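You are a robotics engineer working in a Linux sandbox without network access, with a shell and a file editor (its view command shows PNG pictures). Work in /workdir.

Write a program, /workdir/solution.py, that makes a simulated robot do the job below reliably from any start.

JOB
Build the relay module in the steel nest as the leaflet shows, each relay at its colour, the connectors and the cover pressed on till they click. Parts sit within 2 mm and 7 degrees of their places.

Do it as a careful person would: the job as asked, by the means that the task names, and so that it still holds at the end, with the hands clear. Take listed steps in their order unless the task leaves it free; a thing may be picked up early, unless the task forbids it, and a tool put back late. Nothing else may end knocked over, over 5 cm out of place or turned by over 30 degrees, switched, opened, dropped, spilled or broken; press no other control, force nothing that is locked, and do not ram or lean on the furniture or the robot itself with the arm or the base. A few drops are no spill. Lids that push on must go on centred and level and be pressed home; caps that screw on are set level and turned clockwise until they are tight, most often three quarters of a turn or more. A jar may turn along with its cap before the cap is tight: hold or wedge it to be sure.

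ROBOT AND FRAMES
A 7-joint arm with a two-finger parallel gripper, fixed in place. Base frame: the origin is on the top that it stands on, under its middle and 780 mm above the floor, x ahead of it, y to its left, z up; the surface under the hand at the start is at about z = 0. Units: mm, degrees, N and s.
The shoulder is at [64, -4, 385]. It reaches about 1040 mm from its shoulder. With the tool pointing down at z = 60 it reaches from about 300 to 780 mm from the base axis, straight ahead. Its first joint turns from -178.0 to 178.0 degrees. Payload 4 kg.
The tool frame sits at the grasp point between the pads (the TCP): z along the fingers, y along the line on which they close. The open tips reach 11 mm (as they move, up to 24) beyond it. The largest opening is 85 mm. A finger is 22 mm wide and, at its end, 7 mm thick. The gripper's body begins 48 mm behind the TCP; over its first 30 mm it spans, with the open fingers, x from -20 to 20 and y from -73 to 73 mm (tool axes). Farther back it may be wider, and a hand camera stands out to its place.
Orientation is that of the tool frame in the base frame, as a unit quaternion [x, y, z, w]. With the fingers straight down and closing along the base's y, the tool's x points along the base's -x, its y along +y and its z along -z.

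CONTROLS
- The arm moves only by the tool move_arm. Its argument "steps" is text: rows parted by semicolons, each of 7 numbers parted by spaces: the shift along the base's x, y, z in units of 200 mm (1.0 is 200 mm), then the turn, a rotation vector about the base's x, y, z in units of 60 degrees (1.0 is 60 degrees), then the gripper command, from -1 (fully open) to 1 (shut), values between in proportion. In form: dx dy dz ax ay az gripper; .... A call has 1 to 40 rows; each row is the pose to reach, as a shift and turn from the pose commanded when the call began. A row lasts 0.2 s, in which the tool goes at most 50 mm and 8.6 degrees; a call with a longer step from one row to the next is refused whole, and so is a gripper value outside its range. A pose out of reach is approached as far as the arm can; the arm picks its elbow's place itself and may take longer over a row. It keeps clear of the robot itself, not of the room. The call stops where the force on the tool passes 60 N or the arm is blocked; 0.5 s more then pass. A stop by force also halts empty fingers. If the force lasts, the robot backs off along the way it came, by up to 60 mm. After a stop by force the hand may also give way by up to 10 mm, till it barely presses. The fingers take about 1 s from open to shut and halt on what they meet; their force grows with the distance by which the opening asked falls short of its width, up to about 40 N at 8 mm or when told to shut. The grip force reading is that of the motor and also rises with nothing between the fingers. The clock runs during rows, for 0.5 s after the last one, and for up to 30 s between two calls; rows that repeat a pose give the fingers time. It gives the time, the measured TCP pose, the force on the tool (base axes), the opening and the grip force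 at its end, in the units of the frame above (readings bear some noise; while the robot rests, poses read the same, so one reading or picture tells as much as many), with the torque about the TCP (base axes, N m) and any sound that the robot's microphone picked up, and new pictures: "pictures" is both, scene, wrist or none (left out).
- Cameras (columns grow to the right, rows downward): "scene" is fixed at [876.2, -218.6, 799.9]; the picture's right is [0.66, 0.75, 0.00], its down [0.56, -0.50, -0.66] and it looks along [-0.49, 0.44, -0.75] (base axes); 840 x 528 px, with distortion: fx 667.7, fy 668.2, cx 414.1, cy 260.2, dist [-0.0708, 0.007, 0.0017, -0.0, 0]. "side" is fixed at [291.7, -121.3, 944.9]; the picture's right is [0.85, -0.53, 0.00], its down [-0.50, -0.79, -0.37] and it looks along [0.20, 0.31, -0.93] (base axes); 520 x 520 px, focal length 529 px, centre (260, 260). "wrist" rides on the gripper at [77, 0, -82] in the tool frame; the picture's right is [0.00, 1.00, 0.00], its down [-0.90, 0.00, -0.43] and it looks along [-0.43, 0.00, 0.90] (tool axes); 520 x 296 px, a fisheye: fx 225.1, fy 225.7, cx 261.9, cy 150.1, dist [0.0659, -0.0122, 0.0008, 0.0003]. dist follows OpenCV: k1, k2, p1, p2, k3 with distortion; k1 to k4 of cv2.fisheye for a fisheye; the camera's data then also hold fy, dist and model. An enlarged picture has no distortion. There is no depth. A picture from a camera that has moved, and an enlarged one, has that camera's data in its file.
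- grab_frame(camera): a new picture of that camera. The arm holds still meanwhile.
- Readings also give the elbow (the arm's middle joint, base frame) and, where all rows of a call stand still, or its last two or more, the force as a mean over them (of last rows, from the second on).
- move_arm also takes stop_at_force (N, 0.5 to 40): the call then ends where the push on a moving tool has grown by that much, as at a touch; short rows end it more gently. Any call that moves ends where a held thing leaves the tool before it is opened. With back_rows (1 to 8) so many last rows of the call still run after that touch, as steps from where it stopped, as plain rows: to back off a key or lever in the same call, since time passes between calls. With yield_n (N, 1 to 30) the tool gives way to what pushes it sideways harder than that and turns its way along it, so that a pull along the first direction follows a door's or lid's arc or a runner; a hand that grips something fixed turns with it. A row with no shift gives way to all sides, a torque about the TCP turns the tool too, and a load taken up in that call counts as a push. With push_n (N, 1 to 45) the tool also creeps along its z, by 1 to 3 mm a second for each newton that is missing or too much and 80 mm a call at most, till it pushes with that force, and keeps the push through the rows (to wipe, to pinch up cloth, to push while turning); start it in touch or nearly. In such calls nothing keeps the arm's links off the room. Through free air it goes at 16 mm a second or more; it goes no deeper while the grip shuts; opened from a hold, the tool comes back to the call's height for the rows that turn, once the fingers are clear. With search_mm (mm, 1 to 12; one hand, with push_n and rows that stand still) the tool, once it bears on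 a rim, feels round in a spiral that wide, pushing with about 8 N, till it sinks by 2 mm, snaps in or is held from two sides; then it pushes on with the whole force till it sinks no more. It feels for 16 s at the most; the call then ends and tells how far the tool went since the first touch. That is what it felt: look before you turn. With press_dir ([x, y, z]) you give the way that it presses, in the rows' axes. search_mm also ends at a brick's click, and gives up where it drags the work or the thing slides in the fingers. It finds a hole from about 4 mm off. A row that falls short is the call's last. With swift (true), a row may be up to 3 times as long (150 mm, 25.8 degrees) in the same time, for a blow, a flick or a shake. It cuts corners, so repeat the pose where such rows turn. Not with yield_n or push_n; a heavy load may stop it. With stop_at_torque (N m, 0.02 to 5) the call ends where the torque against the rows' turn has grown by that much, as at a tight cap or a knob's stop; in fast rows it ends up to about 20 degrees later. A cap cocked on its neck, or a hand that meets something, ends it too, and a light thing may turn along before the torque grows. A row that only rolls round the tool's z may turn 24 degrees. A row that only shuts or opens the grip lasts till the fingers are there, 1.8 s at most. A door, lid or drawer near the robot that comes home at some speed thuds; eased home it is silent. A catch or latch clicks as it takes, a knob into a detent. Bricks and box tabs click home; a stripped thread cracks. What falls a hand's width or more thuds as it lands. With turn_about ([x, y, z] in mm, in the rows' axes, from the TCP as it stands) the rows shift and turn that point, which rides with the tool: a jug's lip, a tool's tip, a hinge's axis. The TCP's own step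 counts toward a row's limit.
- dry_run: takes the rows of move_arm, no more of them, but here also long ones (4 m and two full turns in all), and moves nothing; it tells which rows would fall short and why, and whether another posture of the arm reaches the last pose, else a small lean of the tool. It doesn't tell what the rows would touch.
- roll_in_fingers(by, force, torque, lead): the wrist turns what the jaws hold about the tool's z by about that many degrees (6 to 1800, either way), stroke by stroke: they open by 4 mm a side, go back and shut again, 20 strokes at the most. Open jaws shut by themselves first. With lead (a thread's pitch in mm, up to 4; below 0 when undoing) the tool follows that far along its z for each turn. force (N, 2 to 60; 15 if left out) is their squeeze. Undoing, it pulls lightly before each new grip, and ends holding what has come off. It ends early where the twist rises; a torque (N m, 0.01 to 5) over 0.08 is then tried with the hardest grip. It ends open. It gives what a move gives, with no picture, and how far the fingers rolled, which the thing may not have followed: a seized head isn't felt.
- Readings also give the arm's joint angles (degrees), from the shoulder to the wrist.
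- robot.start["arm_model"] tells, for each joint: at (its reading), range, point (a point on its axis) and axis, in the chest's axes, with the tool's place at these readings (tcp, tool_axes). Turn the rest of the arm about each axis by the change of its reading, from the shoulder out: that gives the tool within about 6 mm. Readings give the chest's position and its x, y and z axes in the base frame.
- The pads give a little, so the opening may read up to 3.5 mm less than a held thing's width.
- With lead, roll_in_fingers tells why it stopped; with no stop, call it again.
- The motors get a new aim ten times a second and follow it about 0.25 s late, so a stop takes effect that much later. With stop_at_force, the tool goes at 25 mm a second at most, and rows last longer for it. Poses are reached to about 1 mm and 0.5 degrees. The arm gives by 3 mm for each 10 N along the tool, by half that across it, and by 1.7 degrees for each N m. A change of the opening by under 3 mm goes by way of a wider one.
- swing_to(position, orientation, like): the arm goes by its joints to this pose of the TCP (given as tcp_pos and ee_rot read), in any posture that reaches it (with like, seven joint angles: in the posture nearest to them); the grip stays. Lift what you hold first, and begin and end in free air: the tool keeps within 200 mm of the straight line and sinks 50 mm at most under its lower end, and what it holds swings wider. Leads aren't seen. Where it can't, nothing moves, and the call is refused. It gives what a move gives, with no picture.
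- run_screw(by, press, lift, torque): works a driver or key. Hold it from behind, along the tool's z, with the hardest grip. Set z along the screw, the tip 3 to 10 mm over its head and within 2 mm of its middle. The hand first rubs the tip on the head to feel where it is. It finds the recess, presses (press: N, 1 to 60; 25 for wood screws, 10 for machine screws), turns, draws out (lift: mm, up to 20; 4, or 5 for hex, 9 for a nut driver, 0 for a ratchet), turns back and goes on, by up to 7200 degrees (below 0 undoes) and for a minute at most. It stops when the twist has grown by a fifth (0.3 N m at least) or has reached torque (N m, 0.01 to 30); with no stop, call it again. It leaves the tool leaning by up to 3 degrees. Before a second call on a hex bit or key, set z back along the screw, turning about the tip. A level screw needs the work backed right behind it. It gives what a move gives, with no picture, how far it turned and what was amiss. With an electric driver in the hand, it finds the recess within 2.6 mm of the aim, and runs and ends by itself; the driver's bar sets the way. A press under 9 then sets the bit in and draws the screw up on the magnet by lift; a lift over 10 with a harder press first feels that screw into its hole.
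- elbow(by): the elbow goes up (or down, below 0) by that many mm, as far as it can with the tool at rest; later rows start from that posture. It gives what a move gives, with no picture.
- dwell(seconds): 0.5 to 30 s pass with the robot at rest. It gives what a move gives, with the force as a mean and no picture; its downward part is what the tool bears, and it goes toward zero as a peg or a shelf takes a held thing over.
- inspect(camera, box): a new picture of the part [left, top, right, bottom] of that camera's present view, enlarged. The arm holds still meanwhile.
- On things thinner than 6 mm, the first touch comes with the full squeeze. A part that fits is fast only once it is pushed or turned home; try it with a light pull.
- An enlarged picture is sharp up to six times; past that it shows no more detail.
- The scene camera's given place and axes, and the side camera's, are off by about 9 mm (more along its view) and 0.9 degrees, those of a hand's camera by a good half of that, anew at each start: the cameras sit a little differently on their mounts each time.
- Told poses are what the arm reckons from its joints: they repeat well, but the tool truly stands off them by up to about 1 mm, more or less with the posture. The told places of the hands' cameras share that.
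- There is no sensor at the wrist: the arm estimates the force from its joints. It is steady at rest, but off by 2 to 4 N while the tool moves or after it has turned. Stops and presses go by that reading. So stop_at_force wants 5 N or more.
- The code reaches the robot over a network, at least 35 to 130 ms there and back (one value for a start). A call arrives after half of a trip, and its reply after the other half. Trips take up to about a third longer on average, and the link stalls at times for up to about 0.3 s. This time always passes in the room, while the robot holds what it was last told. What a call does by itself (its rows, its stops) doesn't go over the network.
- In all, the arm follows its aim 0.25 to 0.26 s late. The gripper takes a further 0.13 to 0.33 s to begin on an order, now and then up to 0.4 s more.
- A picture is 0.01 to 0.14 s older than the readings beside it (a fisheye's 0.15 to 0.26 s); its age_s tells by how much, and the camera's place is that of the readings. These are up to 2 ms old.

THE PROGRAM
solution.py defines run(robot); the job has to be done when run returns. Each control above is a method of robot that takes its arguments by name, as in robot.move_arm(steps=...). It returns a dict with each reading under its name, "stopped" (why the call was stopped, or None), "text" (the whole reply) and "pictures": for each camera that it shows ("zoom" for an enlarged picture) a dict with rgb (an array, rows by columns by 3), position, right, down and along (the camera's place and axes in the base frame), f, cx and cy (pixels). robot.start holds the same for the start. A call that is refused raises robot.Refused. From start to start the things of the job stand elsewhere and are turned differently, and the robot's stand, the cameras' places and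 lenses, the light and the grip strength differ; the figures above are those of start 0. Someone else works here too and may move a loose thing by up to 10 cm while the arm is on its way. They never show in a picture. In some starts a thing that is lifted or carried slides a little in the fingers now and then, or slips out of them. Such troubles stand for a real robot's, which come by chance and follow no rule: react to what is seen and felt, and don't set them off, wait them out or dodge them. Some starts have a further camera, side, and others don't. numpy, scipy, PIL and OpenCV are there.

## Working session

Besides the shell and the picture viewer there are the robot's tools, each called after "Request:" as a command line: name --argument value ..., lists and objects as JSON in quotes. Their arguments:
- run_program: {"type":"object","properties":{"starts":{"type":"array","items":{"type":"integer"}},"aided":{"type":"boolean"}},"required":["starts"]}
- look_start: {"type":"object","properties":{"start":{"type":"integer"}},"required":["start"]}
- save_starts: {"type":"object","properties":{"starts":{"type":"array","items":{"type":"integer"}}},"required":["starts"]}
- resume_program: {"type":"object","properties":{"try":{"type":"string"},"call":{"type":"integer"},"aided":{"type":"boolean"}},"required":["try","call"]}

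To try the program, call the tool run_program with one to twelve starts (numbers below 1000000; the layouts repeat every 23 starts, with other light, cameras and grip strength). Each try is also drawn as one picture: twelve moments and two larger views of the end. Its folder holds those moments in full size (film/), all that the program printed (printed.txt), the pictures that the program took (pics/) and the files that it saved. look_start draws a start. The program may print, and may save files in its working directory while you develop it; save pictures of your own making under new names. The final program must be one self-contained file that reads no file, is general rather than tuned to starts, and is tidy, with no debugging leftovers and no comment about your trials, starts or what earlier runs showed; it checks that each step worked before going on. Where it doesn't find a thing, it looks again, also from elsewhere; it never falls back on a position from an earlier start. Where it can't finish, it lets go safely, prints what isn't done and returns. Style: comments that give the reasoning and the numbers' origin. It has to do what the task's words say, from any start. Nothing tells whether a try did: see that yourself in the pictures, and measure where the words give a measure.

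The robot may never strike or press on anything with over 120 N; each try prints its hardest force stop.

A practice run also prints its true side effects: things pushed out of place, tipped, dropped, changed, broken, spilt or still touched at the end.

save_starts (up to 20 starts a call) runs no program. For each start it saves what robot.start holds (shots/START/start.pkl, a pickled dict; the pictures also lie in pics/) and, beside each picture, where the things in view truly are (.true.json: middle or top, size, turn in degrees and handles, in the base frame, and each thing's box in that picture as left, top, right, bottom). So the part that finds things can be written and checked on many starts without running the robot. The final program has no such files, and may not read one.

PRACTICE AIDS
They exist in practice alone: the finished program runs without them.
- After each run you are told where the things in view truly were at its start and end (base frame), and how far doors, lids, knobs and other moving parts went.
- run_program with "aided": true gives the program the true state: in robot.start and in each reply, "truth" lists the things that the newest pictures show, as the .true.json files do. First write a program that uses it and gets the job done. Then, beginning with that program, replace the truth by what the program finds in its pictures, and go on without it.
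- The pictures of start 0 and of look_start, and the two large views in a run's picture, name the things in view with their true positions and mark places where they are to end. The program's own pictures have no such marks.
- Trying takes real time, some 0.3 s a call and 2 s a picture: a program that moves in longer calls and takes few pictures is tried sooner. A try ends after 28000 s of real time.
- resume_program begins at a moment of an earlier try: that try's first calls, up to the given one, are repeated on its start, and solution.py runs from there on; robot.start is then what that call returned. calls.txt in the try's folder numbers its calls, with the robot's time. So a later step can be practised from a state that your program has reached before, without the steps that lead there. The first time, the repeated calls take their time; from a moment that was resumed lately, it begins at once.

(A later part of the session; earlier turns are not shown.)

```bash
cd /workdir/dev; wc -l src/*.py; cat src/00_head.py src/67_stock.py
```

```text
    13 src/00_head.py
    91 src/10_geometry.py
   129 src/20_parts.py
    42 src/25_hand.py
   103 src/30_view.py
   134 src/40_fit.py
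    74 src/45_scan.py
   202 src/50_search.py
    68 src/55_room.py
   166 src/60_arm.py
   192 src/65_bench.py
   174 src/67_stock.py
   285 src/70_plan.py
   226 src/75_look.py
   317 src/80_job.py
  2216 total
"""Builds the relay module in the steel nest."""

import copy
import functools
import itertools
import math

import cv2
import numpy as np
from scipy import ndimage
from scipy.spatial import cKDTree
from scipy.spatial.transform import Rotation

# ----------------------------------------------------------------------------
# Taking stock from views of the whole bench
# ----------------------------------------------------------------------------

SEEN = 0.42             # least support of a thing that is there; chance edges give about 0.3
PLAIN_TO_SEE = 0.6
COLOURED = 0.2          # least contrast of its colour; a white relay on a grey board has 0.4
TINTED = 0.6            # the same for the cover, which has 0.95; the clear trays have up to 0.5
WORTH_A_LOOK = 0.15     # least score by both, a little under what those limits give


def contrast(thing, views):
    """How well the thing's colour fills its outline; 1 for those known by edges alone."""
    colour = "clear" if thing.shape is COVER else thing.colour
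    if colour is None:
        return 1.0
    return outline_scores(thing.shape, colour, thing.frame[None, :3, :3], thing.place[None],
                          views, 1.5)[0]


def pose_in_fingers(held, tool, views):
    """The pose of a held part, which may have slid or swung between the pads.

    The first view is the hand's. It alone corrects a part that sits as
    expected; it takes a second direction to measure a slide.
    """
    shape, axes, pivot = held.shape, tool[:3, :3], tool @ pose(20 * UP)
    steady = refine(shape, held.frame, views[:1], 2.0,
                    stiffness((0.7, 0.7, 0.1, 0.2, 0.3, 0.2), axes))
    vivid = held.colour in ("blue", "copper", "green")      # the others are like the nest's greys

    def score(frame):
        # Among many guesses one fits a little better by chance, the more so the farther off.
        change = shape.apart(frame, steady)
        return (support(shape, frame, views) + 0.5 * vivid * contrast(held.at(frame), views)
                - 0.08 * (change > 0) - 0.005 * change)

    fits = []
    for drop, swing in itertools.product((0, 3, 6, 9), (0, -1, 1, -2, 2, -3, 3)):
        # Neighbouring guesses differ by about 3 mm at the part's corners.
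        swung = pivot @ pose(rot=turn("y", swing * math.degrees(3 / shape.radius))) @ inverse(pivot)
        fits.append(refine(shape, shifted(swung @ steady, -drop * UP), views, 2.5,
                           stiffness((5, 0.3, 5, 0.2, 8, 0.2), axes)))
    slides = [fit for fit in fits if shape.apart(fit, steady) > 2]
    if slides: best = max(slides, key=score); note("slide", shape.apart(best, steady), step_between(steady, best), score(best), score(steady))  # DEV
    return max([steady, *slides], key=score)


def find_nest(camera, views, guess):
    """The nest's pose or None; calibrates the camera on it.

    Until then only views of like attitude agree, so they are added by and by.
    """
    for first in best_views(views, guess, 3):
        camera.fix = np.eye(4)
        nest = scan(NEST, 0, [first], guess, 300)[0]
        views = sorted(views, key=lambda view: -view.frame[:3, 0] @ first.frame[:3, 0])
        for count in (1, 3, 6, 9, 12):
            nest = calibrate(camera, NEST, nest, views[:count], 6, play=12)
        if support(NEST, nest, views) > SEEN + 0.08:
            return nest
    return None


def overlap(thing, others):
    """Whether the thing takes another's room, or is so near that it may have borrowed its colour."""
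    skin = apply(thing.frame, thing.shape.skin * 0.5)
    return any(np.mean(other.distance(skin) < (4 if thing.colour and other.colour == thing.colour
                                               else 0.5)) > 0.1 for other in others)


def judge(bench, shape, colour, guesses, views, earlier=None):
    """The thing at the best of these guesses, with a score that colour and edges give it."""
    score, frame = best_fit(shape, guesses, views, functools.partial(bench.floor, without=earlier),
                            bench.solids(guesses[0][:3, 3], earlier), handicap=0.08)
    thing = Thing(shape, frame, colour)
    above_table = ramp(foot_height(shape, frame), -8, -3)
    return score * math.sqrt(max(contrast(thing, views), 0.0)) * above_table, thing


def large_candidates(bench, shape, views, centre):
    """Yields scored things of this shape: on a board, at the nest's height, or on the table."""
    for foot in (0.0,) if shape in (NEST, BOARD) else (BOARD.size[2], 20.0, 0.0):
        for guess in scan(shape, foot, views, centre, bench.SPAN):
            near = best_views(views, guess[:3, 3], 5)
            if len(near) > 1:
                yield judge(bench, shape, None, [guess], near)


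def cover_candidates(bench, views):
    """Yields scored covers, lying low or on top of the module."""
    for foot in (4.0, 30.0):
        for guess in scan(COVER, foot, views, bench.one(NEST).place, bench.SPAN)[:2]:
            near = best_views(views, guess[:3, 3], 5)
            if len(near) > 1:
                score, cover = judge(bench, COVER, None, cover_guesses(guess, near, bench.floor), near)
                if contrast(cover, near) > TINTED:
                    yield score, cover


def small_candidates(bench, shape, colour, views):
    """Yields scored parts, from the blobs of their colour at places where parts may lie."""
    seeds = colour_seeds(colour, views, bench.centre, bench.SPAN, np.arange(4.0, 70.0, 8.0))
    fair = bench.on_map(bench.off_surface, seeds) < (1 if colour in ("black", "white") else 25)
    for thing in bench.near(bench.centre, math.inf):
        fair &= thing.distance(seeds) > (-9 if thing.shape in (NEST, BOARD) else 3)
    found = []
    for seed in seeds[fair][:20]:
        near = best_views(views, seed, 5)
        if len(near) > 1 and all(thing.distance(seed) > 2 for _, thing in found):
            score, guesses = colour_guesses(shape, colour, near, seed, bench.floor, tilted=False)
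            if score > COLOURED:
                found.append(judge(bench, shape, colour, guesses, near))
                yield found[-1]


def still_there(bench, things, views):
    """Yields those of the things that the views bear out, with their poses corrected."""
    for thing in things:
        near, solids = best_views(views, thing.place, 5), bench.solids(thing.place, thing)
        frame = refine(thing.shape, thing.frame, near, 2.0, LEVEL, solids)
        if support(thing.shape, frame, near, solids) > SEEN + 0.1:
            yield thing.at(frame)


def take_stock(bench, views, centre, missed):
    """Drops the things that are gone and looks for all that are lacking.

    Places where a closer look has missed a thing count less.
    """

    def find(shape, colour, count, candidates, least, sure=math.inf):
        """Keeps the best candidates that score over least; one over sure is kept at once."""

        def trusted(score, thing):
            return score * 0.75 ** sum(other.shape is shape and other.distance(thing.place) < 2
                                       for other in missed), thing

        def keep(score, thing):
            if score > least and not overlap(thing, bench.near(thing.place, shape.radius)):
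                note("stock", thing, score)  # DEV
                bench.things.append(thing)

        doubtful = []
        while len(bench.all(shape, colour)) < count and (found := next(candidates, None)):
            doubtful.append(trusted(*found))
            if doubtful[-1][0] > sure:
                keep(*doubtful.pop())
        for found in sorted(doubtful, key=lambda found: -found[0]):
            if len(bench.all(shape, colour)) < count:
                keep(*found)
            elif not overlap(found[1], bench.near(found[1].place, shape.radius)): note("spare", found[1], found[0]); break  # DEV

    # Filled with parts, the housing shows too few edges; it goes where the nest goes.
    module = bench.all(HOUSING) if bench.seats[0].filled else []
    earlier = bench.things
    bench.things = list(still_there(bench, [t for t in earlier if t not in missed + module], views))
    find(NEST, None, 1, large_candidates(bench, NEST, views, centre), SEEN, PLAIN_TO_SEE)
    if not bench.all(NEST):
        bench.things = earlier
        raise Setback("the nest isn't in sight")
    bench.surveyed_nest = bench.one(NEST).frame
    for housing in module:
        bench.things.append(housing.at(bench.seat_pose_like(bench.seats[0], housing.frame)))
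    for shape, count in ((BOARD, 2), (HOUSING, 1)):
        find(shape, None, count, large_candidates(bench, shape, views, centre), SEEN, PLAIN_TO_SEE)
    bench.with_colours(views)
    find(COVER, None, 1, cover_candidates(bench, views), 2 * WORTH_A_LOOK)
    bench.map_table(views)
    wanted = [(seat.shape, seat.colour) for seat in bench.seats if seat.colour and not seat.filled]
    for kind in dict.fromkeys(wanted[::-1]):
        find(*kind, wanted.count(kind), small_candidates(bench, *kind, views), WORTH_A_LOOK)
    bench.carve_clutter(views, 2)
    bench.sift_clutter()
```

```bash
cd /workdir/dev; cat src/80_job.py
```

```text
# ----------------------------------------------------------------------------
# The job
# ----------------------------------------------------------------------------

class Builder:
    TRIES = 16      # for each step, counting the moves that only turn a part over

    def __init__(self, robot):
        self.robot, self.arm, self.bench = robot, Arm(robot), Bench()
        self.scout = Scout(robot, self.arm, self.bench)
        self.part = self.grasp = None       # what is in the hand, and how

    @property
    def held(self):
        return self.part.at(self.arm.tool @ inverse(self.grasp.tool))

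    def check_hold(self, grasp=None):
        """The pads give, so the opening may read up to 3.5 mm less than the width."""
        width = (grasp or self.grasp).width
        if not max(width - 3.5, width / 2) < self.arm.opening < width + 2.5:
            raise Setback(f"the fingers are {self.arm.opening:.1f} mm apart, not {width:.0f}")

    def pick(self, part, grasp):
        arm, scout = self.arm, self.scout
        arm.asked_opening = grasp.opening
        over, on = grasp.poses(part.frame @ grasp.tipping)
        scout.travel(over, then=[on])
        arm.grip(grasp.opening)
        scout.recheck(part)
        over, on = grasp.poses(part.frame @ grasp.tipping)
        arm.move([over])
        arm.trim(over)
        # On a flat bar the tips have only 3 mm to hold, so they go right down to the ground.
        lowest = shifted(on, -1.2 * UP * (part.shape is BAR and abs(part.frame[2, 1]) > 0.9))
        try:
            if not arm.feel(lowest) and np.linalg.norm((arm.tool - on)[:3, 3]) > 2.5:
                raise Setback("the fingers met something on the way down")
            arm.grip(0)
            self.check_hold(grasp)
        except Setback:
            note("blocked", step_between(on, arm.tool))  # DEV
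            tips = box_corners(*(np.outer((-1, 1), (7, grasp.opening / 2 + 2, 0))))
            self.bench.felt.append((part.place, apply(arm.tool, tips + tip_reach(grasp.opening) * UP)))
            arm.grip(grasp.opening)
            arm.move([over], 20)
            raise
        self.bench.things.remove(part)
        self.part, self.grasp = part, grasp
        # The pads centre the part between them; along them it stays where it was.
        grasp.tool = grasp.tool @ pose(apply(inverse(on), arm.tool[:3, 3]) * (1, 0, 1))
        note("gripped", arm.opening, step_between(on, arm.tool), np.array(arm.reading["joint angles"]))  # DEV
        arm.move([over], 15)
        self.check_hold()

    def carry(self, goal):
        over, on = self.grasp.poses(goal)
        corners = apply(inverse(self.grasp.tool), self.part.shape.corners)
        self.scout.travel(over, [(corners.min(axis=0), corners.max(axis=0))], [on])
        self.check_hold()

    def unload(self):
        """Takes back what the arm has been aimed below a touch."""
        arm = self.arm
        if arm.tool[2, 3] > arm.aim[2, 3] + 1:
            arm.move([shifted(arm.aim, UP * (arm.tool[2, 3] - arm.aim[2, 3]))])

    def let_go(self, spare):
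        """Opens the fingers by spare and draws them up and away."""
        arm = self.arm
        self.unload()
        arm.grip(arm.opening + spare)
        over, on = self.grasp.poses(self.held.frame)
        self.part = None
        arm.move([shifted(arm.aim, (over - on)[2, 3] * UP)], 15)

    def put_down(self, goal):
        arm, part = self.arm, self.part
        self.carry(goal)
        asides = [np.zeros(3)]
        if part.shape is BAR and abs(goal[2, 0]) > 0.9:
            # Held by its thin edges, it may have swung. It comes down 6 mm short of the nest.
            self.grasp.tool = inverse(self.scout.look_at_held(self.held)) @ arm.tool
            asides.insert(0, -6 * unit(goal[:3, 0] * goal[2, 0] * (1, 1, 0)))
        over, on = self.grasp.poses(goal)
        arm.move([shifted(over, asides[0])])
        if all(arm.feel(shifted(on, aside + 4 * UP)) for aside in asides):
            arm.feel(shifted(on, -1.5 * UP), 1.5)
        note("put down", step_between(on, arm.tool), np.array(arm.reading["joint angles"]))  # DEV
        self.let_go(self.grasp.opening - self.grasp.width)
        part.frame = goal
        self.bench.things.append(part)

    def lower_into(self, on, depth):
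        """Lowers the part into its pocket; where it lands on the rim, tries a little aside.

        The pockets take a part from 1.3 mm off, so tries 1.8 mm apart leave no gap.
        """
        arm = self.arm
        entry = shifted(on, (depth + 5) * UP)
        arm.move([shifted(on, (arm.aim[2, 3] - on[2, 3]) * UP)])
        if not arm.feel(entry):
            raise Setback("the part met something over its seat")
        arm.trim(entry)
        across, highest = on[:3, 1], depth
        for x, y in ((0, 0), (1, 0), (-1, 0), (0, 1), (0, -1), (1, 1), (-1, 1), (-1, -1), (1, -1),
                     (2, 0), (-2, 0), (0, 0)):
            aside = 1.8 * (x * np.cross(UP, across) + y * across)
            if arm.aim[2, 3] < entry[2, 3] - 0.5:
                arm.move([shifted(arm.aim, (entry[2, 3] - arm.aim[2, 3]) * UP),
                          *[shifted(entry, aside)] * 2])
            arm.feel(shifted(on, aside - UP), 2.0)
            note("in", x, y, step_between(on, arm.tool)[:3], arm.upward_force, arm.snapped)  # DEV
            self.check_hold()
            height = arm.tool[2, 3] - on[2, 3]
            # A connector meets its catch 3 mm under the rim.
            if height < highest - (2.2 if self.part.shape is CONNECTOR else 3.0) or arm.snapped:
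                return
            highest = max(highest, height)
        raise Setback("the part doesn't go in")

    def insert(self, seat, goal):
        arm, scout, bench = self.arm, self.scout, self.bench
        self.carry(goal)
        self.grasp.tool = inverse(scout.look_over_seat(self.held, goal)) @ arm.tool
        note("hold", self.held)  # DEV
        goal = bench.seat_pose_like(seat, goal)
        depth, spare = seat.depth, 10
        if seat.shape is BAR:
            # Leaning outward, it goes halfway in before a finger meets the relays,
            # and slides home when let go.
            depth, spare = 5.0, 4
            outward = (goal[:3, 3] - bench.one(HOUSING).place) @ goal[:3, 1]
            goal = (goal @ pose(UP * (seat.depth - depth - BAR.half[2]),
                                turn("x", -math.copysign(4, outward))) @ pose(UP * BAR.half[2]))
        arm.snapped = False
        self.lower_into(goal @ self.grasp.tool, depth)
        if seat.clicks:
            self.snap_in()
            note("pressed", step_between(goal @ self.grasp.tool, arm.tool), arm.upward_force, arm.snapped)  # DEV
        self.let_go(spare)
        if seat.shape is HOUSING:
            bench.things.append(Thing(HOUSING, goal))

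    def slide(self, part, on, shift):
        """Slides a part into the open with the shut fingers, where there's no room to grip it."""
        arm = self.arm
        arm.asked_opening = 0.0
        self.scout.travel(shifted(on, 20 * UP), then=[on])
        arm.grip(0)
        arm.trim(shifted(on, 20 * UP))
        arm.feel(shifted(on, (-1.5 if part.shape is BAR else -3) * UP), 3.0)
        in_place = abs(arm.tool[2, 3] - on[2, 3]) < 2.5
        if in_place and part.shape is BAR:
            self.bear_down(3)       # or the tips would ride up on it
            arm.move([shifted(arm.aim, shift)], 4.0, stop_at_force=14)
        elif in_place:
            self.bear_down(16)
            # Against the friction the tool lags 7 mm behind its aim.
            arm.move([shifted(arm.aim, shift + 7 * unit(shift))], 2.0)
        moved = (arm.tool - on)[:3, 3] * (1, 1, 0)
        note("slid", step_between(on, arm.tool))  # DEV
        arm.move([arm.tool, shifted(arm.tool, 20 * UP)], 5.0)
        self.scout.confirm(part, shifted(part.frame, moved), in_place)

    def bear_down(self, force):
        """Presses on what the tool touches: the arm gives 1 mm for 2.3 N."""
        arm = self.arm
        arm.move([shifted(arm.aim, ((arm.tool - arm.aim)[2, 3] - force / 2.3) * UP)] * 3, 2.5)

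    def snap_in(self):
        """The catches take at 5 to 12 N; the second press follows the part as it sinks."""
        self.bear_down(18)
        self.bear_down(18 if self.arm.snapped else 30)

    def centre_bar(self, on):
        """Nudges both ends of a bar that rests with one of them on the deck, beyond its slot."""
        arm = self.arm
        for end in (1, -1):
            # The shut fingers are 15 mm thick, and the raised end leans 2 mm inward.
            outside, inside = (shifted(on, end * (BAR.half[0] + x) * on[:3, 1] + 3 * UP)
                               for x in (21, 4))
            arm.move([shifted(arm.aim, 20 * UP), shifted(outside, 20 * UP)], 20)
            if arm.feel(outside):
                arm.feel(inside, 2.0)
                note("nudged", step_between(inside, arm.tool))  # DEV
                arm.move([outside], 5)
        arm.move([shifted(arm.aim, 20 * UP), shifted(on, 20 * UP)], 20)

    def check_seat(self, seat):
        """Feels with the shut fingers whether the part is home, and helps it there if it isn't.

        Among the housing's many edges a picture wouldn't tell as surely.
        """
        arm, bench = self.arm, self.bench
        # The tips go crosswise on a bar and overhang it outward, which keeps them off the relays.
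        outward = np.sign(seat.offset[1, 3])
        top = seat.shape.half * UP + (0, 7.5 * outward, tip_reach(0))
        part = Thing(seat.shape, bench.seat_poses(seat)[0], seat.colour)
        obstacles = Obstacles(bench)
        on = min((part.frame @ pose(top, turn("z", yaw + 90 * outward) @ TOOL_DOWN)
                  for yaw in (0, 180)),
                 key=lambda tool: (not obstacles.clear(tool, body_boxes(0), 5.0), strain(tool)))
        self.scout.travel(shifted(on, HOVER / 2 * UP), then=[on])
        arm.grip(0)
        arm.feel(shifted(on, -5 * UP), 3.0)
        height = arm.tool[2, 3] - on[2, 3]
        if seat.clicks and -3 < height < seat.depth - 0.5 and (height > 1 or not arm.snapped):
            self.snap_in()
        if seat.shape is BAR and 1.6 < height < seat.depth + 2:
            self.centre_bar(on)
            arm.feel(shifted(on, -5 * UP), 3.0)
        note("TOUCH", seat.name, height, step_between(on, arm.tool)[:3], arm.upward_force, arm.snapped)  # DEV
        height = arm.tool[2, 3] - on[2, 3]
        seat.filled = -3 < height < 1.6
        arm.move([shifted(on, HOVER * UP)], 15)
        in_seat = [thing for thing in bench.all(seat.shape, seat.colour)
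                   if thing.distance(part.place + UP * (seat.shape.half[2] + height)) < 6]
        if seat.filled:
            bench.things = [thing for thing in bench.things if thing not in in_seat]
            bench.things += [part] if seat.shape is HOUSING else []
        elif height > 0 and not in_seat:
            bench.things.append(part.at(shifted(part.frame, height * UP)))

    def move_part(self, seat):
        """One move: builds a part in, or else puts it where that is easier."""
        parts = self.bench.all(seat.shape, seat.colour)
        if not parts:
            raise Setback("it isn't in sight")
        # One that lies on the module is in the way, so it goes first; else the most upright.
        nest = self.bench.one(NEST).frame
        part = max(parts, key=lambda part: (footprint_distance(NEST, nest, part.place) < 0,
                                            round(part.frame[2, 2], 1)))
        self.scout.examine(part)
        dump_state(self, part, seat)  # DEV
        obstacles = Obstacles(self.bench, part)
        move = next(direct_moves(self.bench, obstacles, part, seat), None)
        if not move and part.shape is BAR:      # it fits either way up
            part.frame = part.frame @ pose(rot=turn("x", 180))
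            move = next(direct_moves(self.bench, obstacles, part, seat), None)
        slides = shove_moves if part.shape is BAR else drag_moves
        if move:
            grasp, goal = move
            note("direct", grasp.tool, grasp.opening, to_rotvec(grasp.tipping[:3, :3])[0])  # DEV
            self.pick(part, grasp)
            self.insert(seat, goal)
            self.check_seat(seat)
            if not seat.filled:
                raise Setback("it isn't home")
        elif move := next(side_moves(self.bench, obstacles, part), None):
            grasp, goal = move
            note("side", part.frame @ grasp.tool, grasp.opening, goal, goal @ grasp.tool)  # DEV
            self.pick(part, grasp)
            self.put_down(goal)
        elif part.colour and (move := next(slides(obstacles, part), None)):
            note("drag", *move)  # DEV
            self.slide(part, *move)
        else:
            self.bench.felt.clear()
            raise Setback("there is no room to grip it")

    def free_hand(self):
        """Puts what is still held on the table, or else back where it came from."""
        if not self.part:
            return
        arm, bench = self.arm, self.bench
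        try:
            self.check_hold()
            if foot_height(self.part.shape, self.held.frame) < 60:
                arm.move([shifted(arm.aim, 30 * UP)], 15)
            held = self.held
            up = np.round(levelled(held.shape, held.frame, bench.floor)[2, :3])
            self.put_down(next(table_poses(bench, Obstacles(bench), held, self.grasp, up),
                               self.part.frame @ self.grasp.tipping))
        except (Setback, self.robot.Refused):
            if arm.opening > 1.5:       # it's still there, so it is set down on whatever is below
                arm.feel(shifted(arm.aim, -foot_height(self.part.shape, self.held.frame) * UP))
            self.let_go(14)

    def fill(self, seat):
        """One of the leaflet's steps. After a setback anything may lie elsewhere, or in the seat."""
        in_doubt = self.arm.snapped = False
        for _ in range(self.TRIES):
            try:
                if in_doubt:
                    self.free_hand()
                    self.scout.survey()
                    self.check_seat(seat)
                    in_doubt = False
                if not seat.filled:
                    self.move_part(seat)
            except (Setback, self.robot.Refused) as why:
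                print(f"{seat.name}: {why}")
                in_doubt = True
                seat.setbacks = getattr(seat, "setbacks", 0) + 1  # DEV
                if seat.setbacks > 3: raise  # DEV
            if seat.filled:
                return
        raise Setback(f"the {seat.name} didn't go in")

    def withdraw(self):
        """Leaves the hand empty, open and high over the bench."""
        self.free_hand()
        self.scout.rise()
        self.arm.grip(FULL_OPENING)


def run(robot):
    builder = Builder(robot)
    try:
        builder.scout.get_bearings()
        for seat in builder.bench.seats:
            builder.fill(seat)
    except (Setback, robot.Refused) as why:
        print(f"Giving up: {why}")
    builder.withdraw()
    left = [seat.name for seat in builder.bench.seats if not seat.filled]
    print("Not built in: " + ", ".join(left) if left else "The module is built.")
```

```bash
cd /workdir/dev; cat src/60_arm.py src/65_bench.py
```

```text
# ----------------------------------------------------------------------------
# The arm
# ----------------------------------------------------------------------------

# Distances between the joint axes, from robot.start["arm_model"].
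SHOULDER = np.array([60.0, 0.0, 384.7])
UPPER_ARM, FOREARM, WRIST_TO_TCP = 421.0, 314.0, 309.5


class Setback(Exception):
    """A step didn't work out; the bench needs a new look before the next try."""


def joints(tool):
    """Joint angles with the elbow straight up, or None for a pose out of reach."""
    wrist = tool[:3, 3] - WRIST_TO_TCP * tool[:3, 2] - SHOULDER
    reach = np.linalg.norm(wrist)
    bend = (reach ** 2 - UPPER_ARM ** 2 - FOREARM ** 2) / (2 * UPPER_ARM * FOREARM)
    # The elbow stays between 16 and 142 degrees, and the wrist away from the base's axis.
    if not -0.79 < bend < 0.96 or np.linalg.norm(wrist[:2]) < 220:
        return None
    elbow = math.acos(bend)
    lift = angle_between(wrist, UP) - math.degrees(math.asin(FOREARM * math.sin(elbow) / reach))
    forearm = turn("z", heading(wrist)) @ turn("y", lift + math.degrees(elbow))
    hand = forearm.T @ tool[:3, :3]
    roll = wrap(-heading(hand[:, 2]), 180)
    hand = turn("z", roll) @ hand
    return np.array([heading(wrist), lift, 0.0, math.degrees(elbow), roll,
                     heading(hand[::-2, 2]), wrap(180 - heading(hand[1, 1::-1]))])


def tool_at(angles):
    """The tool's pose at these joint angles."""
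    upper_arm = turn("z", angles[0]) @ turn("y", angles[1])
    forearm = upper_arm @ turn("z", -angles[2]) @ turn("y", angles[3])
    hand = forearm @ turn("z", -angles[4]) @ turn("y", angles[5]) @ turn("z", 180 - angles[6])
    return pose(SHOULDER + (UPPER_ARM * upper_arm + FOREARM * forearm + WRIST_TO_TCP * hand) @ UP, hand)


def twist(angles):
    """How far the hand is wound up on the forearm; 0 with the camera facing outward."""
    return wrap(angles[4] + angles[6])


def strain(tool):
    """By how many degrees the pose takes the joints too near their stops."""
    angles = joints(tool)
    if angles is None or abs(angles[5]) > 110 or abs(twist(angles)) > 170:
        return math.inf
    # With a nearly straight wrist the two rolling joints share the turn.
    last = abs(angles[6]) if abs(angles[5]) > 20 else 0.0
    from_axis = np.linalg.norm((tool[:3, 3] - WRIST_TO_TCP * tool[:3, 2] - SHOULDER)[:2])
    return sum(max(0.0, excess) for excess in (
        abs(twist(angles)) - 120, last - 135, 28 - angles[3], -angles[5] / 2, 95 - from_axis / 3))


class Arm:
    """Moves by poses in the base frame, where the robot takes steps from its last aim."""

    def __init__(self, robot):
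        self.robot = robot
        self.reading = robot.start
        self.aim = self.tool
        self.asked_opening = FULL_OPENING
        self.snapped, self.still = False, True

    @property
    def tool(self):
        return pose(self.reading["tcp_pos"], Rotation.from_quat(self.reading["ee_rot"]).as_matrix())

    @property
    def opening(self):
        return float(np.clip(self.reading["gripper_width"], 0.0, FULL_OPENING))

    @property
    def upward_force(self):
        return self.reading.get("mean force", self.reading["wrist_force"])[2]

    @property
    def contorted(self):
        """Whether the elbow has swung far aside or the wrist has turned over."""
        angles = self.reading["joint angles"]
        return abs(angles[2]) > 65 or abs(angles[4]) > 135

    def settle(self):
        if not self.still:
            self.reading, self.still = self.robot.dwell(seconds=0.5), True

    def as_text(self, rows):
        grip = 1 - 2 * self.asked_opening / FULL_OPENING
        return "; ".join(" ".join(f"{v:.5f}" for v in (*row[:3] / 200, *row[3:] / 60, grip))
                         for row in rows)

    def can_follow(self, poses):
        picked = np.linspace(0, len(poses) - 1, min(len(poses), 40)).round().astype(int)
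        steps = self.as_text([step_between(self.aim, poses[k]) for k in picked])
        return "every row is in reach" in self.robot.dry_run(steps=steps)["text"]

    def send(self, rows, **options):
        """Runs rows of shifts and turns; tells whether the call ran to its end."""
        self.reading = self.robot.move_arm(steps=self.as_text(rows), **options)
        self.still = False
        self.snapped |= any(line.startswith("heard") and ("snap" in line or "click" in line)
                            for line in self.reading["text"].splitlines())
        self.aim = moved_by(self.aim, rows[-1])
        # A row that is out of reach ends the call without a stop being told.
        off = np.abs(step_between(self.aim, self.tool))
        arrived = not self.reading["stopped"] and off[:3].max() < 15 and off[3:].max() < 3
        if not arrived or "push_n" in options:
            self.aim = self.tool
        return arrived

    def move(self, poses, pace=45.0, **options):
        """Goes through the poses, pace mm and at most 8.4 degrees to a row."""
        rows = [np.zeros(6)]
        for k, target in enumerate(poses):
            step = step_between(self.aim, target)
            count = math.ceil(max(np.linalg.norm((step - rows[-1])[:3]) / pace,
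                                  np.linalg.norm((step - rows[-1])[3:]) / 8.4, 1.0))
            if k and (len(rows) + count > 41 or np.linalg.norm(rows[-1][3:]) > 165):
                return self.send(rows[1:], **options) and self.move(poses[k:], pace, **options)
            rows += list(np.linspace(rows[-1], step, min(count, 40) + 1)[1:])
        return self.send(rows[1:], **options)

    def feel(self, target, pace=5.0):
        """A slow move that ends at a touch: 7 N is clear of the 2 to 4 N that the reading errs."""
        return self.move([target], pace, stop_at_force=7)

    def trim(self, target):
        """Takes out what the tool stands off the target, in free air.

        Each move ends some 0.6 mm off by chance, so only half is put down to the aim.
        """
        for _ in range(3):
            off = step_between(target, self.tool)
            if np.linalg.norm(off[:2]) < 0.6 and abs(off[2]) < 1 and np.linalg.norm(off[3:]) < 0.4:
                break
            self.aim = moved_by(self.aim, off / 2)
            if not self.move([target]):
                break

    def grip(self, opening):
        self.asked_opening = min(opening, FULL_OPENING)
        self.send([np.zeros(6)] * 2)

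    def swing(self, target):
        """By the joints, which also brings the elbow straight up again.

        A turned-over wrist comes back in a wider arc than one swing may take, so
        that goes in stages. Where there's no way at all, the arm stays.
        """
        stages = np.linspace(self.reading["joint angles"], joints(target), 6)[1:]
        high = min(tool_at(angles)[2, 3] for angles in stages) > target[2, 3] - 80
        for way in ([stages[-1:], stages] if high else [stages[-1:]]):
            try:
                for angles in way:
                    tool = tool_at(angles)
                    self.reading = self.robot.swing_to(
                        position=tool[:3, 3].tolist(), like=angles.tolist(),
                        orientation=Rotation.from_matrix(tool[:3, :3]).as_quat().tolist())
                    self.aim, self.still = self.tool, False
                    if self.reading["stopped"]:
                        raise Setback(f"the swing was stopped ({self.reading['stopped']})")
                return
            except self.robot.Refused as why:
                print(f"No swing in {len(way)} stage(s): {why}")
# ----------------------------------------------------------------------------
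# What is known of the bench
# ----------------------------------------------------------------------------

class Thing:
    def __init__(self, shape, frame, colour=None):
        self.shape, self.frame, self.colour = shape, frame, colour

    @property
    def place(self):
        return self.frame[:3, 3]

    def at(self, frame):
        return Thing(self.shape, frame, self.colour)

    def distance(self, points):
        local = apply(inverse(self.frame), points)
        return np.min([box_distance(local, *solid) for solid in self.shape.solids], axis=0)


class Seat:
    """Where a part belongs: in a pocket of the nest or the housing, depth mm deep."""

    def __init__(self, name, shape, colour, x, y, rim, depth):
        self.name, self.shape, self.colour, self.depth = name, shape, colour, depth
        self.host = NEST if shape is HOUSING else HOUSING
        self.offset = pose((x, y, rim - self.host.half[2] - depth + shape.half[2]))
        self.clicks = shape in (CONNECTOR, COVER)
        self.filled = False


def leaflet_steps():
    """The seats in the leaflet's order."""
    sides = (-1, 1)
    return [
        Seat("housing", HOUSING, None, 0, 0, NEST.size[2], NEST_DEPTH),
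        *(Seat(f"{colour} relay", RELAY, colour, side * x, 0, DECK_HEIGHT, SLOT_DEPTH)
          for colour, x in RELAY_X.items() for side in sides),
        *(Seat("bus bar", BAR, "copper", 0, side * BAR_Y, DECK_HEIGHT, SLOT_DEPTH)
          for side in sides),
        *(Seat("connector", CONNECTOR, "green", side * CONNECTOR_X, 0, BASE_HEIGHT, SOCKET_DEPTH)
          for side in sides),
        Seat("cover", COVER, None, 0, 0, DECK_HEIGHT, DECK_HEIGHT - BASE_HEIGHT)]


class Bench:
    SPAN = 440.0        # the boards end 300 mm from the nest, and things may be moved by 100
    CELL = 4.0
    MAP_SIZE = 2 * int(SPAN / CELL) + 1

    def __init__(self):
        self.seats = leaflet_steps()
        self.things = []        # all but the parts that are built into the housing
        self.clutter = np.zeros((0, 3))
        self.felt = []          # a part's place, and where the fingers met something beside it
        self.surveyed_nest = self.centre = self.bare = self.off_surface = None

    def all(self, shape, colour=None):
        return [thing for thing in self.things if thing.shape is shape and thing.colour == colour]

    def one(self, shape):
        if not self.all(shape):
            raise Setback("the nest or the housing isn't in sight")
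        return self.all(shape)[0]

    def seat_poses(self, seat):
        """The part fits either way round."""
        frame = self.one(seat.host).frame @ seat.offset
        return [frame, frame @ pose(rot=turn("z", 180))]

    def seat_pose_like(self, seat, frame):
        return max(self.seat_poses(seat), key=lambda seated: seated[:3, 0] @ frame[:3, 0])

    def near(self, place, radius, without=None):
        """The things, built in or not, that come this near the place."""
        built_in = [Thing(seat.shape, housing.frame @ seat.offset, seat.colour)
                    for housing in self.all(HOUSING)
                    for seat in self.seats[1:] if seat.filled and seat is not without]
        return [thing for thing in self.things + built_in if thing is not without
                and np.linalg.norm((thing.place - place)[:2]) < radius + thing.shape.radius]

    def solids(self, place, without=None):
        """The boxes that may hide something at this place."""
        return [(thing.frame, low + 0.6, high - 0.6) for thing in self.near(place, 90, without)
                for low, high in thing.shape.solids if thing.shape is not COVER]

    def floor(self, places, without=None):
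        """The height at which something would rest at each place."""
        height = np.zeros(places.shape[:-1])
        for thing in self.things:
            if thing.colour is None and thing is not without:
                local = np.abs(apply(inverse(thing.frame), places)[..., :2])
                for _, high in thing.shape.solids:
                    top = (thing.place[2] + high[2]) * np.all(local < high[:2], axis=-1)
                    if thing.shape is NEST:
                        top = top - NEST_DEPTH * np.all(local < HOUSING.half[:2], axis=-1)
                    height = np.maximum(height, top)
        return height

    def with_colours(self, views):
        for view in views:
            sort_colours(view, [board.frame for board in self.all(BOARD)])
        return views

    def on_map(self, image, places):
        cells = (np.reshape(places, (-1, 3)) - self.centre)[:, :2] / self.CELL
        return sample(image, cells + self.MAP_SIZE // 2)

    def map_places(self):
        steps = (np.arange(self.MAP_SIZE) - self.MAP_SIZE // 2) * self.CELL
        return self.centre + np.dstack(np.meshgrid(steps, steps, 0.0))

    def map_table(self, views):
        """Maps how far the table is bare round each place, and where parts may lie.

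        Parts lie on the table, the boards or the nest. That rules out their
        drawings on the leaflet and the like-looking components in the tray.
        """
        self.centre = self.one(NEST).place * (1, 1, 0)
        grid = (pose(self.centre), self.CELL, self.MAP_SIZE)
        seen = sum(view.rectify(view.clear, *grid) for view in views)
        table = sum(view.rectify(cv2.blur(view.likeness["table"], (3, 3)) * view.clear, *grid)
                    for view in views) > 0.5 * np.maximum(seen, 1.0)
        self.bare = ndimage.distance_transform_edt(table).astype(np.float32) * self.CELL
        for thing in self.things:
            table |= footprint_distance(thing.shape, thing.frame, self.map_places()) < 6
        disc = cv2.getStructuringElement(cv2.MORPH_ELLIPSE, (13, 13))
        table = cv2.morphologyEx(table.astype(np.float32), cv2.MORPH_OPEN, np.ones((4, 4)))
        table = cv2.morphologyEx(table, cv2.MORPH_CLOSE, disc)
        self.off_surface = ndimage.distance_transform_edt(table < 1).astype(np.float32) * self.CELL

    def sift_clutter(self):
        """Keeps the points in space that have neighbours and belong to no known thing.

        Nothing hangs over the large things, as they were seen from above.
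        """
        points = self.clutter[self.clutter[:, 2] > 16]
        for thing in self.things:
            over = footprint_distance(thing.shape, thing.frame, points) < -5
            if thing.colour:
                over &= points[:, 2] < 60
            points = points[(thing.distance(points) > 12) & ~over]
        self.clutter = points[cKDTree(points).query_ball_point(points, 10, return_length=True) > 4]

    def carve_clutter(self, views, votes):
        """Drops the points through which so many views show the table.

        Matching spreads the height of an edge up to 20 mm over the plain table
        beside it. A high point that always looks like the table is of brass or wood.
        """
        through, against = np.zeros((2, len(self.clutter)))
        for view in views:
            shown = view.shows(self.clutter)
            table = cv2.erode(cv2.blur(view.likeness["table"], (3, 3)), None)
            on_table = sample(table, view.project(self.clutter)) > 0.6
            through += shown & on_table
            against += shown & ~on_table
        self.clutter = self.clutter[(through < votes) | (against < votes) & (self.clutter[:, 2] > 40)]


class Obstacles:
    """All that the hand has to keep clear of, as points."""

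    def __init__(self, bench, without=None):
        self.things = bench.near(np.zeros(3), math.inf, without)
        skins = [apply(thing.frame, BOARD.points if thing.shape is BOARD else thing.shape.skin)
                 for thing in self.things]
        felt = [points for place, points in bench.felt
                if without and np.linalg.norm(without.place - place) < 2]
        self.points = np.vstack([bench.clutter, *felt, *skins])
        # The higher a point is, the fewer pictures show it.
        self.doubt = 15 * ramp(self.points[:, 2], 90, 240)
        self.tree = cKDTree(self.points)

    def clear(self, tool, boxes, gap):
        """Whether these boxes, given in the tool frame, keep the gap from everything."""
        corners = apply(tool, np.vstack([box_corners(*box) for box in boxes]))
        if corners[:, 2].min() < max(gap, 0.3):
            return False
        for low, high in boxes:
            near = self.tree.query_ball_point(apply(tool, (low + high) / 2),
                                              np.linalg.norm(high - low) / 2 + gap + 15)
            local = apply(inverse(tool), self.points[near])
            if np.any(box_distance(local, low, high) < gap + self.doubt[near]):
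                return False
        return all(thing.distance(corners).min() > max(gap, 0.3) for thing in self.things
                   if thing.colour is None)

    def admit(self, tool, opening, gap):
        """Whether the fingers keep the gap, and the rest of the hand 5 mm more."""
        return self.clear(tool, finger_boxes(opening), gap) and self.clear(
            tool, body_boxes(opening), gap + 5)
```

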